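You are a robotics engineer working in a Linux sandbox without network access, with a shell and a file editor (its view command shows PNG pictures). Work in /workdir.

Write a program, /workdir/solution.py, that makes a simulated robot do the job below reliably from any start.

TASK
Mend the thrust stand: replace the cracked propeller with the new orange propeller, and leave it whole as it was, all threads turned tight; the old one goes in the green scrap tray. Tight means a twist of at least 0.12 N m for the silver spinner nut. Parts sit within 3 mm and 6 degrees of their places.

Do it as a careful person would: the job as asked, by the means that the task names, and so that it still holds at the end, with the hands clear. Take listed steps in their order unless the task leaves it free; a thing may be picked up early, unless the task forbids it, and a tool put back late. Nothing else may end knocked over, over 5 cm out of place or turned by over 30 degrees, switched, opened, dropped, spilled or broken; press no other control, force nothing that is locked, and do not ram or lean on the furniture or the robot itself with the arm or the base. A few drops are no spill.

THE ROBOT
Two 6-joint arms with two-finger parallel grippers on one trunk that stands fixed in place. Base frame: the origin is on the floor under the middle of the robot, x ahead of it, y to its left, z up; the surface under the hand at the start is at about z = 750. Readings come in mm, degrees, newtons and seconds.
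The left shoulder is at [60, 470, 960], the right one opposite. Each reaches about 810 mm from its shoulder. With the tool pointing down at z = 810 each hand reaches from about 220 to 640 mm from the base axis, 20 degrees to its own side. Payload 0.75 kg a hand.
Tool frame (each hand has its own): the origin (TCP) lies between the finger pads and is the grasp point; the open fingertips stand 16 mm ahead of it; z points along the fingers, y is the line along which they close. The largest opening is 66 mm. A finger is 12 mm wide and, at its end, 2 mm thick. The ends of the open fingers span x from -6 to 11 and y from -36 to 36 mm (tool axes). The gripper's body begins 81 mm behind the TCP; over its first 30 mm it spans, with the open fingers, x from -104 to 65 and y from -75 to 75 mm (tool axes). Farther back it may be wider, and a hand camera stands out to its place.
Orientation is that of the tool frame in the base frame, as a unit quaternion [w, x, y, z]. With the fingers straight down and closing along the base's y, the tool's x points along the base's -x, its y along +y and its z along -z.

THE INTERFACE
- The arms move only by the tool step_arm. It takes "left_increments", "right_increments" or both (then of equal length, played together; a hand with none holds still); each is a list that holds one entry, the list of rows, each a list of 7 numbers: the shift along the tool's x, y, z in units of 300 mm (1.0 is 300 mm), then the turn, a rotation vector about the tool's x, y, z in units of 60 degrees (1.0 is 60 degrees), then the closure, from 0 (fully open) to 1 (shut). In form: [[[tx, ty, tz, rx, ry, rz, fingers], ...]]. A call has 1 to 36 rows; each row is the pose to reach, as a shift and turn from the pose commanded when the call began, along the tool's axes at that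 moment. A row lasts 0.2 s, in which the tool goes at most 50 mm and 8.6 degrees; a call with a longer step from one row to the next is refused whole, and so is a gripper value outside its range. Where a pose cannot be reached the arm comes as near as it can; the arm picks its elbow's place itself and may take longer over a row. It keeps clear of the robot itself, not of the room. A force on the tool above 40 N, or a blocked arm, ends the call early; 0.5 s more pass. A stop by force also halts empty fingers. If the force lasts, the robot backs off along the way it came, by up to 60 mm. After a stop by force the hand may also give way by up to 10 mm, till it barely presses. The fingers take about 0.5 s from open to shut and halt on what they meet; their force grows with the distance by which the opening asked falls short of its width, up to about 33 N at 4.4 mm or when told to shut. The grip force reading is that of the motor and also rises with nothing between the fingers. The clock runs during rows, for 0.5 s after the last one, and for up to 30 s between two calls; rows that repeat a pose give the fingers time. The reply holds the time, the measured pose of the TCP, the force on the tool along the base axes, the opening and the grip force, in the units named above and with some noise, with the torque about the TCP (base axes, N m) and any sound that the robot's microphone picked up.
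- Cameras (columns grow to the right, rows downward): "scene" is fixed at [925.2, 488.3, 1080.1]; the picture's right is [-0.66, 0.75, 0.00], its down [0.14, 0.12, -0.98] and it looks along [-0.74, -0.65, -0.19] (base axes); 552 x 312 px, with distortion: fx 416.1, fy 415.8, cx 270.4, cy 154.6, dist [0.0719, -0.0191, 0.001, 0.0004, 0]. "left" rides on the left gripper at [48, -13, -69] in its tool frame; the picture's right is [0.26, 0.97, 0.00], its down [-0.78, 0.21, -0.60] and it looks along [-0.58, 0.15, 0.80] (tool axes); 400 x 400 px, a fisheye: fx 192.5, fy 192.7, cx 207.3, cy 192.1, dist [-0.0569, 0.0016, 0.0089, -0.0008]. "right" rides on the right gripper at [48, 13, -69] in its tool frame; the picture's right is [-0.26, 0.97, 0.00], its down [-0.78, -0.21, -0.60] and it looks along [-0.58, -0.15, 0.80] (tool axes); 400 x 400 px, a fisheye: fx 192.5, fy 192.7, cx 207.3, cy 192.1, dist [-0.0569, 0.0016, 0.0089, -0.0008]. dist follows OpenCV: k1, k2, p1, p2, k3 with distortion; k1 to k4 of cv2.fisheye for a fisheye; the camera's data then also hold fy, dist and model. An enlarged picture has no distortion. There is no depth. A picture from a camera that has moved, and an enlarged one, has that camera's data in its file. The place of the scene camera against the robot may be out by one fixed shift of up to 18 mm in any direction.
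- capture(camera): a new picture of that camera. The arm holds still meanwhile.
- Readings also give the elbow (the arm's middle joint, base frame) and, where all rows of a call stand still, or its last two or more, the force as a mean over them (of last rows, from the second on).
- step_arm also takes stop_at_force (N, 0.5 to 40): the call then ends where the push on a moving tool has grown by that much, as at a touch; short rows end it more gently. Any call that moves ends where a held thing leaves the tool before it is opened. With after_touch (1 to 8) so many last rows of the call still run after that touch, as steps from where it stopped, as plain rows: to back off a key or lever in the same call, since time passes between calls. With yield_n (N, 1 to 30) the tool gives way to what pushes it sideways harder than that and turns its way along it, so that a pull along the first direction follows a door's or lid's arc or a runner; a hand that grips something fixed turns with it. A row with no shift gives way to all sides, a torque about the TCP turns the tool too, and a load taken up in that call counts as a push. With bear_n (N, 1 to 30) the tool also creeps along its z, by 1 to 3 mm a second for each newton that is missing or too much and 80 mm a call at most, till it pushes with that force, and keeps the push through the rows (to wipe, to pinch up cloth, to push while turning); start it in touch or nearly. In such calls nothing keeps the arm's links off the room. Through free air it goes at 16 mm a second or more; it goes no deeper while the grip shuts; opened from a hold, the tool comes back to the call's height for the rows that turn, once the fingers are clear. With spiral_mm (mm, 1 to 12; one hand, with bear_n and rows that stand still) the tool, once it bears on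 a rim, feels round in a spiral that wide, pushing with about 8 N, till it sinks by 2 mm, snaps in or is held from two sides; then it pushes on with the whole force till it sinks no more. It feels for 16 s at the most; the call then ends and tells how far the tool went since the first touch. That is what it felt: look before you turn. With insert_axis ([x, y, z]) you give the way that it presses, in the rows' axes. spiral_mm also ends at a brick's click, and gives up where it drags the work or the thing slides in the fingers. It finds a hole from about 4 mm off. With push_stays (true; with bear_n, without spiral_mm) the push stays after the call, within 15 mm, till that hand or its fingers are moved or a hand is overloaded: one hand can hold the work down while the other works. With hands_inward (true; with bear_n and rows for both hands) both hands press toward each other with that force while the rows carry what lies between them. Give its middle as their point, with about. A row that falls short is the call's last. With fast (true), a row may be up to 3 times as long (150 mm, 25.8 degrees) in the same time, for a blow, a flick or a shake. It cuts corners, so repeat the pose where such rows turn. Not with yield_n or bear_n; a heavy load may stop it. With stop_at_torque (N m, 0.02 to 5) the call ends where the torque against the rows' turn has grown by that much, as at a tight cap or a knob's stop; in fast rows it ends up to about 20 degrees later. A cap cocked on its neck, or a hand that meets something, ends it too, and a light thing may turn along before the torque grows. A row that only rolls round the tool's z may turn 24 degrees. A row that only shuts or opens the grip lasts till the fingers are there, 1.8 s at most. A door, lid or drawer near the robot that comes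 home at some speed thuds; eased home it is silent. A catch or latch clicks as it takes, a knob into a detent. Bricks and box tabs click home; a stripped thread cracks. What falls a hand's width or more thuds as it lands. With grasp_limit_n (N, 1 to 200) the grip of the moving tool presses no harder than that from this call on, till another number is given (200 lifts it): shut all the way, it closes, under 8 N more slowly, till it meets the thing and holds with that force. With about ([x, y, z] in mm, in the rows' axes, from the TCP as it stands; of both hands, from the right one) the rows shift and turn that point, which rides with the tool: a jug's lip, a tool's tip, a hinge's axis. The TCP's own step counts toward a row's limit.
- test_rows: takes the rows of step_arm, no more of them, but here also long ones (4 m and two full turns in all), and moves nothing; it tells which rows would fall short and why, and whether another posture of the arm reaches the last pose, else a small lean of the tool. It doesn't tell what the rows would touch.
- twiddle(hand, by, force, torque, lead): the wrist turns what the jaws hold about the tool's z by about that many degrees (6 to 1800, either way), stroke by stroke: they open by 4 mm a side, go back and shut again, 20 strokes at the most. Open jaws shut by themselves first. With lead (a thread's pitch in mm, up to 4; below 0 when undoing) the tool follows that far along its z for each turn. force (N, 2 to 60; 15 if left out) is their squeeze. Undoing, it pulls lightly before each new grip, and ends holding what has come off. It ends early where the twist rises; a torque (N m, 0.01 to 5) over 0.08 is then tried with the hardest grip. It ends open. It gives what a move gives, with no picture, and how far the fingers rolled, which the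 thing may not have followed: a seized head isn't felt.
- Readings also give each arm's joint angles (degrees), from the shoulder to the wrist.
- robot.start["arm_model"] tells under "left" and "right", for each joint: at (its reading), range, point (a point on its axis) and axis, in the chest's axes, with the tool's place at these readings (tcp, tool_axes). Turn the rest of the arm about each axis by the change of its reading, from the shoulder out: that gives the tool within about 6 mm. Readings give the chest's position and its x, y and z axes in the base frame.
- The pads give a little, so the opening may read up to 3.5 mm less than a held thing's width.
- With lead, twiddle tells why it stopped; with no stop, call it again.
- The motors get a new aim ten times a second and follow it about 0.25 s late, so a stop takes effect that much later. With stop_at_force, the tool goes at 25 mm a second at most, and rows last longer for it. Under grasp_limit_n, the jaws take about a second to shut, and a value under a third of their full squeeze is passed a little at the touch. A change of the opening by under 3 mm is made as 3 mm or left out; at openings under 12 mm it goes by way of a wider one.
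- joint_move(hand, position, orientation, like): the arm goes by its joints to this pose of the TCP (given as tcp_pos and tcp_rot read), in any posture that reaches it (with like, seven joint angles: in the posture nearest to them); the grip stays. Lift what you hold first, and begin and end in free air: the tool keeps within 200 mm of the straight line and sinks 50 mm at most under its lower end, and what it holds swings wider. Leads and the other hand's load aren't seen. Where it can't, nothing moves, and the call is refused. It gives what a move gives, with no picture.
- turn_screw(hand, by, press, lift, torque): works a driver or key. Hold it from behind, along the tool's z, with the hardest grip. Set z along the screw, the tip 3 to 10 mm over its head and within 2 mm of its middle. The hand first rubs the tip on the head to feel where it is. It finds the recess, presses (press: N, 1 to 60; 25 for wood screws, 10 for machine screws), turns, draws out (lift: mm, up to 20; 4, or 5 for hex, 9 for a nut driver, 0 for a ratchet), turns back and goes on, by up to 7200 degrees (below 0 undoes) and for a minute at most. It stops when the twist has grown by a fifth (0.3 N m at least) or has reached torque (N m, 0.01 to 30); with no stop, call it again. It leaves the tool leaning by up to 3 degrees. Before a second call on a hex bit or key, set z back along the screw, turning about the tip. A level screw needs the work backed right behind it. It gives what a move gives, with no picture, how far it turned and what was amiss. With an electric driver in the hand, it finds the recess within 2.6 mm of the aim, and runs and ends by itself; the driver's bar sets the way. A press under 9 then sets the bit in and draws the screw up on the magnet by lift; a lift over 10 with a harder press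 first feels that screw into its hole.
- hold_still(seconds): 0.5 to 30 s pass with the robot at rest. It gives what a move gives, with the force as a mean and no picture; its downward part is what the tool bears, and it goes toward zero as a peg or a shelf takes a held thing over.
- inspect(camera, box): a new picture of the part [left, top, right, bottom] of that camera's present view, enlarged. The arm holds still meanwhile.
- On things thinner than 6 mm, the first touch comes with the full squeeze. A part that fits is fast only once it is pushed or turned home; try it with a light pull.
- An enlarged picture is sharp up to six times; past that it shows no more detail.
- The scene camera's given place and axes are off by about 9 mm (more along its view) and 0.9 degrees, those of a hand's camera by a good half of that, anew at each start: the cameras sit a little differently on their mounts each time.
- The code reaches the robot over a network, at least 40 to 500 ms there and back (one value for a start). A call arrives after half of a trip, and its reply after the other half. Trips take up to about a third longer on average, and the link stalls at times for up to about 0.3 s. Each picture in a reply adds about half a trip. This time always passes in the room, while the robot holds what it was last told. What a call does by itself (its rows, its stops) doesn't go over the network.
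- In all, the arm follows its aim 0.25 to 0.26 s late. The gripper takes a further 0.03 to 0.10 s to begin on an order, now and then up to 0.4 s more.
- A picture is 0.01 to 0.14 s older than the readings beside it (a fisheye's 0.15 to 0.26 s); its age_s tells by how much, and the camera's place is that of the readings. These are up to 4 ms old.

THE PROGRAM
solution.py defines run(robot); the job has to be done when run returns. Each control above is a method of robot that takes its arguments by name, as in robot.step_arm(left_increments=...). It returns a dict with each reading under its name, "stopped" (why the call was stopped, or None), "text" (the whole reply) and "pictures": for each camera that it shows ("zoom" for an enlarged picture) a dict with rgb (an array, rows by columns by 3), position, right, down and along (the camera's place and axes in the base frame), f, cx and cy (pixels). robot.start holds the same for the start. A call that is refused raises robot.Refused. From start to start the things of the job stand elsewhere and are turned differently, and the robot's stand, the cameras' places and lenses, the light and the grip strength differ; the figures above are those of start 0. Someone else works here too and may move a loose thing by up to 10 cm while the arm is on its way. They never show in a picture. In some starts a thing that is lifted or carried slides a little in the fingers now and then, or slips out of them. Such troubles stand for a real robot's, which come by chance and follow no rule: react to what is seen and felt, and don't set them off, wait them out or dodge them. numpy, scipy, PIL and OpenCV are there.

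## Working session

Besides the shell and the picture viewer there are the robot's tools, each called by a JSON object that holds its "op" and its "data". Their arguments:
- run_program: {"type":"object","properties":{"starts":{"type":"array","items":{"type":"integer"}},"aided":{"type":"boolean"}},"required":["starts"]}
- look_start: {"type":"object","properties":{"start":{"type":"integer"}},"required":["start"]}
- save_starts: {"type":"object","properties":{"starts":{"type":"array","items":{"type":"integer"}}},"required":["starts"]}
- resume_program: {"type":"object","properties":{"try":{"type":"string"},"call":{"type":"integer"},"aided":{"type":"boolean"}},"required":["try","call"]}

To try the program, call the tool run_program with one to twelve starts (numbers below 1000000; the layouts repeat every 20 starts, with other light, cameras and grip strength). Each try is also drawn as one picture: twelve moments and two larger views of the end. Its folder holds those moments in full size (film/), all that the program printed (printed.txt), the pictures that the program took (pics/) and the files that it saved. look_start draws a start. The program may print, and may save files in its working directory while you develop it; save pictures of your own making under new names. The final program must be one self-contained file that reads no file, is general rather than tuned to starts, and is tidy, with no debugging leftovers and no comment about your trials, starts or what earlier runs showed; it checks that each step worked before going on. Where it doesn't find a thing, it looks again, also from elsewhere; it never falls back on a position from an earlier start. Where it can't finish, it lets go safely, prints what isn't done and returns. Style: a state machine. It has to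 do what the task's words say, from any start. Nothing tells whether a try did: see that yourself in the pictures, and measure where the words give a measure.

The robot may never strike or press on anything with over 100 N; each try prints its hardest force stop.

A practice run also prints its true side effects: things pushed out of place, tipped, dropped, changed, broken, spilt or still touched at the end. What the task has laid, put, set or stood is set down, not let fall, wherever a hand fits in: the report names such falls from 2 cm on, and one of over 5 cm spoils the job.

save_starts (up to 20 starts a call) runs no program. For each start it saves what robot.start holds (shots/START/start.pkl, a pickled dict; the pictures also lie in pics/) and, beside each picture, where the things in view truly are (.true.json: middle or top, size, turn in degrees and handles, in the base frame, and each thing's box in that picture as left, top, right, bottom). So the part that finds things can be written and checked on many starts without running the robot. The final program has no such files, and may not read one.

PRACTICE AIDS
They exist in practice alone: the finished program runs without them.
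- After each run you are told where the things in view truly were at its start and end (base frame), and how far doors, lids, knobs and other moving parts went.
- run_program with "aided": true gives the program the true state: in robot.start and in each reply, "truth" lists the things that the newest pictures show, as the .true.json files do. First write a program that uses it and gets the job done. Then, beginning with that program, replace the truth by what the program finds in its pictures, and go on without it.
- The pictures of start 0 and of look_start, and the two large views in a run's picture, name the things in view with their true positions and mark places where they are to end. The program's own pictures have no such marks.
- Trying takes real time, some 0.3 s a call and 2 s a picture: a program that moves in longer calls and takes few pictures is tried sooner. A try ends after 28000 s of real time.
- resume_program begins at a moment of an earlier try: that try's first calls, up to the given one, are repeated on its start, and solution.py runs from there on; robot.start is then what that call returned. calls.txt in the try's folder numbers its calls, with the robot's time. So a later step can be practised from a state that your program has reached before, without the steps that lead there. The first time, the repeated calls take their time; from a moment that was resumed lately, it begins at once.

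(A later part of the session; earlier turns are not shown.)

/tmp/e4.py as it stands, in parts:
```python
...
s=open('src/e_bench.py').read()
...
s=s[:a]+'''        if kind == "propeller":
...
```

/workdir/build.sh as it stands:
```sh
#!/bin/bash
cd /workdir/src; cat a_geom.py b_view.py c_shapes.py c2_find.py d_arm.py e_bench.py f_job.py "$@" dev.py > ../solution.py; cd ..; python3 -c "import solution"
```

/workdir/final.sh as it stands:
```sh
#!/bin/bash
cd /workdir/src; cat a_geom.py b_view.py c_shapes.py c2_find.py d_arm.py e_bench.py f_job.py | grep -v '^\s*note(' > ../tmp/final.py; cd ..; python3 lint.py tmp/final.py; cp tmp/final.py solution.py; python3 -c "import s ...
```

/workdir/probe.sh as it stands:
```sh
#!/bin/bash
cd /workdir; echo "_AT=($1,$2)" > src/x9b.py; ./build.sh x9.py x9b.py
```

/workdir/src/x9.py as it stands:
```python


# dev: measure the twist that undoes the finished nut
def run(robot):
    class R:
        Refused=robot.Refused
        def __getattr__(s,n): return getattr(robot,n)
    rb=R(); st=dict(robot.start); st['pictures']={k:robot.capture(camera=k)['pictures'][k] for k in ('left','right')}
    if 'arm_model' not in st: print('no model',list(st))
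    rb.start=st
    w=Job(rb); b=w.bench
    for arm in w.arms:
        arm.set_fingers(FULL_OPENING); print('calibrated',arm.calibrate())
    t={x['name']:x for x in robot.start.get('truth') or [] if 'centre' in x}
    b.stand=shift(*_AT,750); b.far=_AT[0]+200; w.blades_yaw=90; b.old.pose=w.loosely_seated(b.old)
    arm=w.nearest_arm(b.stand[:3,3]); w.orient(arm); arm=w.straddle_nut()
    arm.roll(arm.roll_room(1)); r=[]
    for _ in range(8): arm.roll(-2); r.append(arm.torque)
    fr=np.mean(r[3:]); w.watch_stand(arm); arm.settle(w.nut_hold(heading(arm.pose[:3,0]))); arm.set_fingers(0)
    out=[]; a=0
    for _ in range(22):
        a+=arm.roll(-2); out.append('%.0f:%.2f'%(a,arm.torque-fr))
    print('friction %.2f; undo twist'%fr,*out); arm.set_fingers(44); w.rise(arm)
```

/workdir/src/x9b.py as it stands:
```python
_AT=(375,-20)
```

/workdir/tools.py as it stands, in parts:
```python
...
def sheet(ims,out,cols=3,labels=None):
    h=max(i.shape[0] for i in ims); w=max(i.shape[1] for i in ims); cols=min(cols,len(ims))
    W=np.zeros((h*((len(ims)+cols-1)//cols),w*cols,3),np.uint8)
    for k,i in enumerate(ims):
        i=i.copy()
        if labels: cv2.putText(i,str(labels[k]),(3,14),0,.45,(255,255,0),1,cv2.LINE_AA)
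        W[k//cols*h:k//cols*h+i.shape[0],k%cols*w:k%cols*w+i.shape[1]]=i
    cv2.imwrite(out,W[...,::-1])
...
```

{"op": "resume_program", "data": {"try": "036_start209", "call": 590}}

```text
start 209: the program ran to its end; ended at 948 s after 56 calls; force stops 0; side effects: none; picture: runs/038_start209/film.png
truly, at the start (base frame, mm): new orange propeller middle [389.0, 109.0, 772.0], turned 17.0 degrees; blue thrust washer middle [375.0, -20.0, 848.0], turned -90.0 degrees; silver spinner nut middle [375.0, -20.0, 867.0], turned -90.0 degrees; cracked propeller middle [375.0, -20.0, 839.0], turned -90.0 degrees; green scrap tray top [454.0, -200.0, 754.0], turned -114.0 degrees; propeller peg middle [389.0, 109.0, 763.0], turned -73.0 degrees; thrust stand middle [375.0, -20.0, 806.0], turned -90.0 degrees; red propeller nut middle [636.0, -229.0, 947.0], turned -90.0 degrees; green scrap tray middle [454.0, -200.0, 761.0], turned -114.0 degrees; motor bell middle [636.0, -229.0, 925.0], turned to 0.0 degrees (shut 0.0, open 360.0); roll stick middle [345.0, 352.0, 816.0], turned to -0.0 degrees (shut -25.0, open 25.0); transmitter power button middle [345.0, 400.0, 792.0], slid to -0.0 (shut 0.0, open 2.0); radio transmitter middle [367.0, 400.0, 771.0], turned -90.0 degrees; long-nose pliers middle [645.0, -255.0, 759.0], turned -85.0 degrees; throttle stick middle [333.0, 448.0, 813.0], turned to -25.0 degrees (shut -25.0, open 25.0); pliers handle middle [662.0, -239.0, 759.0], turned to -0.0 degrees (shut 0.0, open 35.0)
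truly, at the end (base frame, mm): new orange propeller middle [375.0, -20.0, 839.0], turned -90.0 degrees; blue thrust washer middle [375.0, -21.0, 848.0], turned -90.0 degrees; silver spinner nut middle [375.0, -20.0, 867.0], turned -134.0 degrees; cracked propeller middle [451.0, -200.0, 758.0], turned 157.0 degrees; green scrap tray top [454.0, -200.0, 754.0], turned -114.0 degrees; thrust stand middle [375.0, -20.0, 806.0], turned -90.0 degrees; roll stick middle [345.0, 352.0, 816.0], turned to -0.0 degrees (shut -25.0, open 25.0); throttle stick middle [333.0, 448.0, 813.0], turned to -25.0 degrees (shut -25.0, open 25.0); transmitter power button middle [345.0, 400.0, 792.0], slid to -0.0 (shut 0.0, open 2.0); radio transmitter middle [367.0, 400.0, 771.0], turned -90.0 degrees; propeller peg middle [387.0, 110.0, 763.0], turned -73.0 degrees; green scrap tray middle [454.0, -200.0, 761.0], turned -114.0 degrees; motor bell middle [636.0, -229.0, 925.0], turned to 0.0 degrees (shut 0.0, open 360.0); red propeller nut middle [636.0, -229.0, 947.0], turned -90.0 degrees; bench scale middle [600.0, 470.0, 761.0], turned -90.0 degrees; long-nose pliers middle [645.0, -255.0, 759.0], turned -85.0 degrees
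truly, parts that move: motor bell turns from 0 (shut) to 360 (open) degrees: 0 at the start, 0 to 0 on the way, 0 at the end; roll stick turns from -25 (shut) to 25 (open) degrees: -0 at the start, -0 to -0 on the way, -0 at the end; transmitter power button slides from 0 (shut) to 2 (open) mm: -0 at the start, -0 to -0 on the way, -0 at the end; throttle stick turns from -25 (shut) to 25 (open) degrees: -25 at the start, -25 to -25 on the way, -25 at the end; pliers handle turns from 0 (shut) to 35 (open) degrees: -0 at the start, -0 to -0 on the way, -0 at the end; scale pan slides from -1 (shut) to 4 (open) mm: 0.1 at the start, 0.1 to 0.1 on the way, 0.1 at the end; arming switch turns from -25 (shut) to 25 (open) degrees: -25 at the start, -25 to -25 on the way, -25 at the end; tare button slides from 0 (shut) to 2 (open) mm: -0 at the start, -0 to -0 on the way, -0 at the end
calibrated True
calibrated True
friction 0.08; undo twist -1:0.22 -3:0.23 -5:0.20 -7:0.20 -9:0.20 -11:0.18 -13:0.15 -15:0.19 -17:0.15 -19:0.12 -22:0.08 -23:0.07 -25:0.08 -27:0.01 -29:0.03 -31:0.04 -34:0.06 -36:0.05 -37:0.03 -40:0.08 -41:0.02 -44:0.04
```

```bash
cd /workdir; ./probe.sh 325 30; python3 - <<'E'
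from tools import *
ims=[cv2.resize(cv2.imread(f'runs/036_start209/pics/{n}_zoom.png')[...,::-1],(400,400)) for n in ('058','063','064')]
sheet(ims,'tmp/s.png',3,['call 48','call 52','call 53'])
E
```

```text
(no output)
```

{"op": "resume_program", "data": {"try": "036_start203", "call": 516}}

```text
start 203: the program ran to its end; ended at 769 s after 50 calls; force stops 0; side effects: none; picture: runs/039_start203/film.png
truly, at the start (base frame, mm): new orange propeller middle [422.0, 169.0, 772.0], turned 10.0 degrees; blue thrust washer middle [325.0, 30.0, 848.0], turned -90.0 degrees; silver spinner nut middle [325.0, 30.0, 867.0], turned -90.0 degrees; cracked propeller middle [325.0, 30.0, 839.0], turned -90.0 degrees; green scrap tray top [368.0, -148.0, 754.0], turned -88.0 degrees; thrust stand middle [325.0, 30.0, 806.0], turned -90.0 degrees; green scrap tray middle [368.0, -148.0, 761.0], turned -88.0 degrees; red propeller nut middle [586.0, -180.0, 947.0], turned -90.0 degrees; motor bell middle [586.0, -180.0, 925.0], turned to 0.0 degrees (shut 0.0, open 360.0); propeller peg middle [422.0, 169.0, 763.0], turned -80.0 degrees; roll stick middle [295.0, 402.0, 816.0], turned to -0.0 degrees (shut -25.0, open 25.0); transmitter power button middle [295.0, 450.0, 792.0], slid to -0.0 (shut 0.0, open 2.0); long-nose pliers middle [595.0, -205.0, 759.0], turned -85.0 degrees
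truly, at the end (base frame, mm): new orange propeller middle [325.0, 30.0, 839.0], turned -89.0 degrees; blue thrust washer middle [325.0, 30.0, 848.0], turned -89.0 degrees; silver spinner nut middle [325.0, 30.0, 867.0], turned 154.0 degrees; cracked propeller middle [366.0, -150.0, 758.0], turned -179.0 degrees; green scrap tray top [368.0, -148.0, 754.0], turned -88.0 degrees; thrust stand middle [325.0, 30.0, 806.0], turned -90.0 degrees; propeller peg middle [422.0, 168.0, 763.0], turned -80.0 degrees; green scrap tray middle [368.0, -148.0, 761.0], turned -88.0 degrees; red propeller nut middle [586.0, -520.0, 947.0], turned -90.0 degrees; motor bell middle [586.0, -520.0, 925.0], turned to 0.0 degrees (shut 0.0, open 360.0); motor bell middle [586.0, -180.0, 925.0], turned to 0.0 degrees (shut 0.0, open 360.0); red propeller nut middle [586.0, -180.0, 947.0], turned -90.0 degrees; spare radio receiver middle [570.0, -494.0, 763.0], turned -63.0 degrees; five-wire signal lead middle [557.0, -556.0, 757.0], turned -90.0 degrees; long-nose pliers middle [595.0, -205.0, 759.0], turned -85.0 degrees; roll stick middle [295.0, 402.0, 816.0], turned to -0.0 degrees (shut -25.0, open 25.0)
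truly, parts that move: motor bell turns from 0 (shut) to 360 (open) degrees: 0 at the start, 0 to 0 on the way, 0 at the end; roll stick turns from -25 (shut) to 25 (open) degrees: -0 at the start, -0 to -0 on the way, -0 at the end; transmitter power button slides from 0 (shut) to 2 (open) mm: -0 at the start, -0 to -0 on the way, -0 at the end; throttle stick turns from -25 (shut) to 25 (open) degrees: -25 at the start, -25 to -25 on the way, -25 at the end; tare button slides from 0 (shut) to 2 (open) mm: -0 at the start, -0 to -0 on the way, -0 at the end; motor bell turns from 0 (shut) to 360 (open) degrees: 0 at the start, 0 to 0 on the way, 0 at the end; motor bell turns from 0 (shut) to 360 (open) degrees: 0 at the start, 0 to 0 on the way, 0 at the end; pliers handle turns from 0 (shut) to 35 (open) degrees: -0 at the start, -0 to -0 on the way, -0 at the end
calibrated True
calibrated True
friction 0.06; undo twist -1:0.22 -3:0.24 -5:0.19 -7:0.19 -9:0.16 -11:0.17 -14:0.12 -15:0.15 -17:0.13 -20:0.09 -22:0.15 -23:0.13 -26:0.02 -28:0.01 -30:0.04 -31:0.06 -34:0.03 -35:0.06 -38:0.05 -39:-0.01 -42:0.06 -44:0.04
```

{"op": "resume_program", "data": {"try": "036_start207", "call": 491}}

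```text
start 207: the program ran to its end; ended at 711 s after 52 calls; force stops 0; side effects: none; picture: runs/040_start207/film.png
truly, at the start (base frame, mm): new orange propeller middle [327.0, 175.0, 772.0], turned 24.0 degrees; blue thrust washer middle [325.0, 30.0, 848.0], turned -90.0 degrees; silver spinner nut middle [325.0, 30.0, 867.0], turned -90.0 degrees; cracked propeller middle [325.0, 30.0, 839.0], turned -90.0 degrees; green scrap tray top [346.0, -191.0, 754.0], turned -89.0 degrees; propeller peg middle [327.0, 175.0, 763.0], turned -66.0 degrees; green scrap tray middle [346.0, -191.0, 761.0], turned -89.0 degrees; red propeller nut middle [586.0, -180.0, 947.0], turned -90.0 degrees; thrust stand middle [325.0, 30.0, 806.0], turned -90.0 degrees; motor bell middle [586.0, -180.0, 925.0], turned to 0.0 degrees (shut 0.0, open 360.0); roll stick middle [295.0, 402.0, 816.0], turned to -0.0 degrees (shut -25.0, open 25.0); transmitter power button middle [295.0, 450.0, 792.0], slid to -0.0 (shut 0.0, open 2.0); radio transmitter middle [318.0, 450.0, 771.0], turned -90.0 degrees; long-nose pliers middle [595.0, -205.0, 759.0], turned -85.0 degrees; throttle stick middle [283.0, 498.0, 813.0], turned to -25.0 degrees (shut -25.0, open 25.0); pliers handle middle [612.0, -189.0, 759.0], turned to -0.0 degrees (shut 0.0, open 35.0)
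truly, at the end (base frame, mm): new orange propeller middle [325.0, 30.0, 839.0], turned -90.0 degrees; blue thrust washer middle [325.0, 30.0, 848.0], turned -67.0 degrees; silver spinner nut middle [325.0, 30.0, 867.0], turned -143.0 degrees; cracked propeller middle [344.0, -192.0, 758.0], turned -180.0 degrees; green scrap tray top [346.0, -190.0, 754.0], turned -89.0 degrees; thrust stand middle [325.0, 30.0, 806.0], turned -90.0 degrees; propeller peg middle [329.0, 174.0, 763.0], turned -66.0 degrees; green scrap tray middle [346.0, -190.0, 761.0], turned -89.0 degrees; red propeller nut middle [586.0, -520.0, 947.0], turned -90.0 degrees; motor bell middle [586.0, -520.0, 925.0], turned to 0.0 degrees (shut 0.0, open 360.0); motor bell middle [586.0, -180.0, 925.0], turned to 0.0 degrees (shut 0.0, open 360.0); red propeller nut middle [586.0, -180.0, 947.0], turned -90.0 degrees; spare radio receiver middle [570.0, -494.0, 763.0], turned -63.0 degrees; long-nose pliers middle [595.0, -205.0, 759.0], turned -85.0 degrees; roll stick middle [295.0, 402.0, 816.0], turned to -0.0 degrees (shut -25.0, open 25.0); voltage checker middle [660.0, 151.0, 756.0], turned -10.0 degrees
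truly, parts that move: motor bell turns from 0 (shut) to 360 (open) degrees: 0 at the start, 0 to 0 on the way, 0 at the end; roll stick turns from -25 (shut) to 25 (open) degrees: -0 at the start, -0 to -0 on the way, -0 at the end; transmitter power button slides from 0 (shut) to 2 (open) mm: -0 at the start, -0 to -0 on the way, -0 at the end; throttle stick turns from -25 (shut) to 25 (open) degrees: -25 at the start, -25 to -25 on the way, -25 at the end; pliers handle turns from 0 (shut) to 35 (open) degrees: -0 at the start, -0 to -0 on the way, -0 at the end; motor bell turns from 0 (shut) to 360 (open) degrees: 0 at the start, 0 to 0 on the way, 0 at the end; motor bell turns from 0 (shut) to 360 (open) degrees: 0 at the start, 0 to 0 on the way, 0 at the end; arming switch turns from -25 (shut) to 25 (open) degrees: -25 at the start, -25 to -25 on the way, -25 at the end
calibrated True
calibrated True
friction 0.08; undo twist -1:0.19 -3:0.24 -5:0.22 -8:0.19 -9:0.21 -11:0.16 -14:0.16 -16:0.14 -17:0.14 -20:0.07 -21:0.09 -24:0.06 -26:0.06 -28:0.02 -30:-0.00 -32:0.00 -34:0.05 -36:0.02 -38:0.02 -40:0.01 -42:0.02 -44:0.02
```

View /workdir/tmp/s.png

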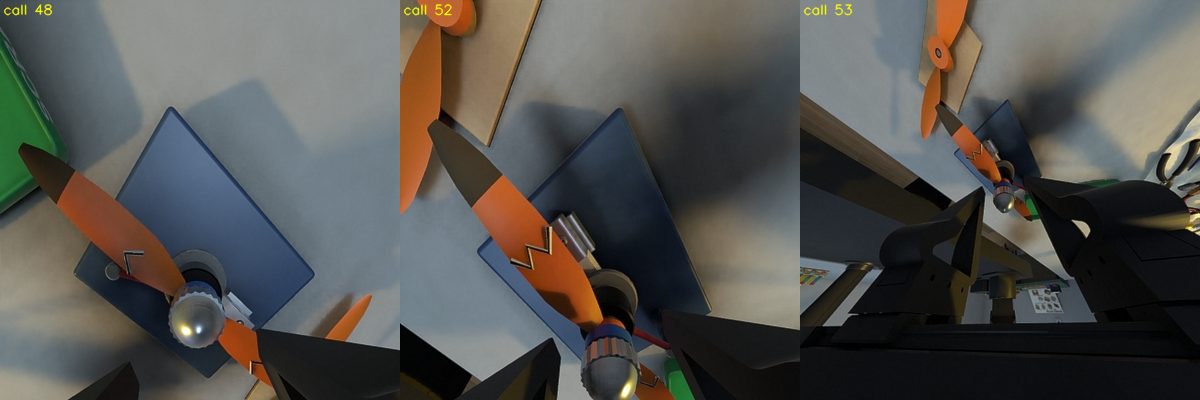

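```bash
cd /workdir; ./final.sh; md5sum solution.py tmp/solution_final_036.py
```

```text
unused local blueness green
unused local roughness red
unused local roughness blue
undefined set()
1976 solution.py
21116c1de5bd237f7cf0b1d125b9eb85  solution.py
21116c1de5bd237f7cf0b1d125b9eb85  tmp/solution_final_036.py
```

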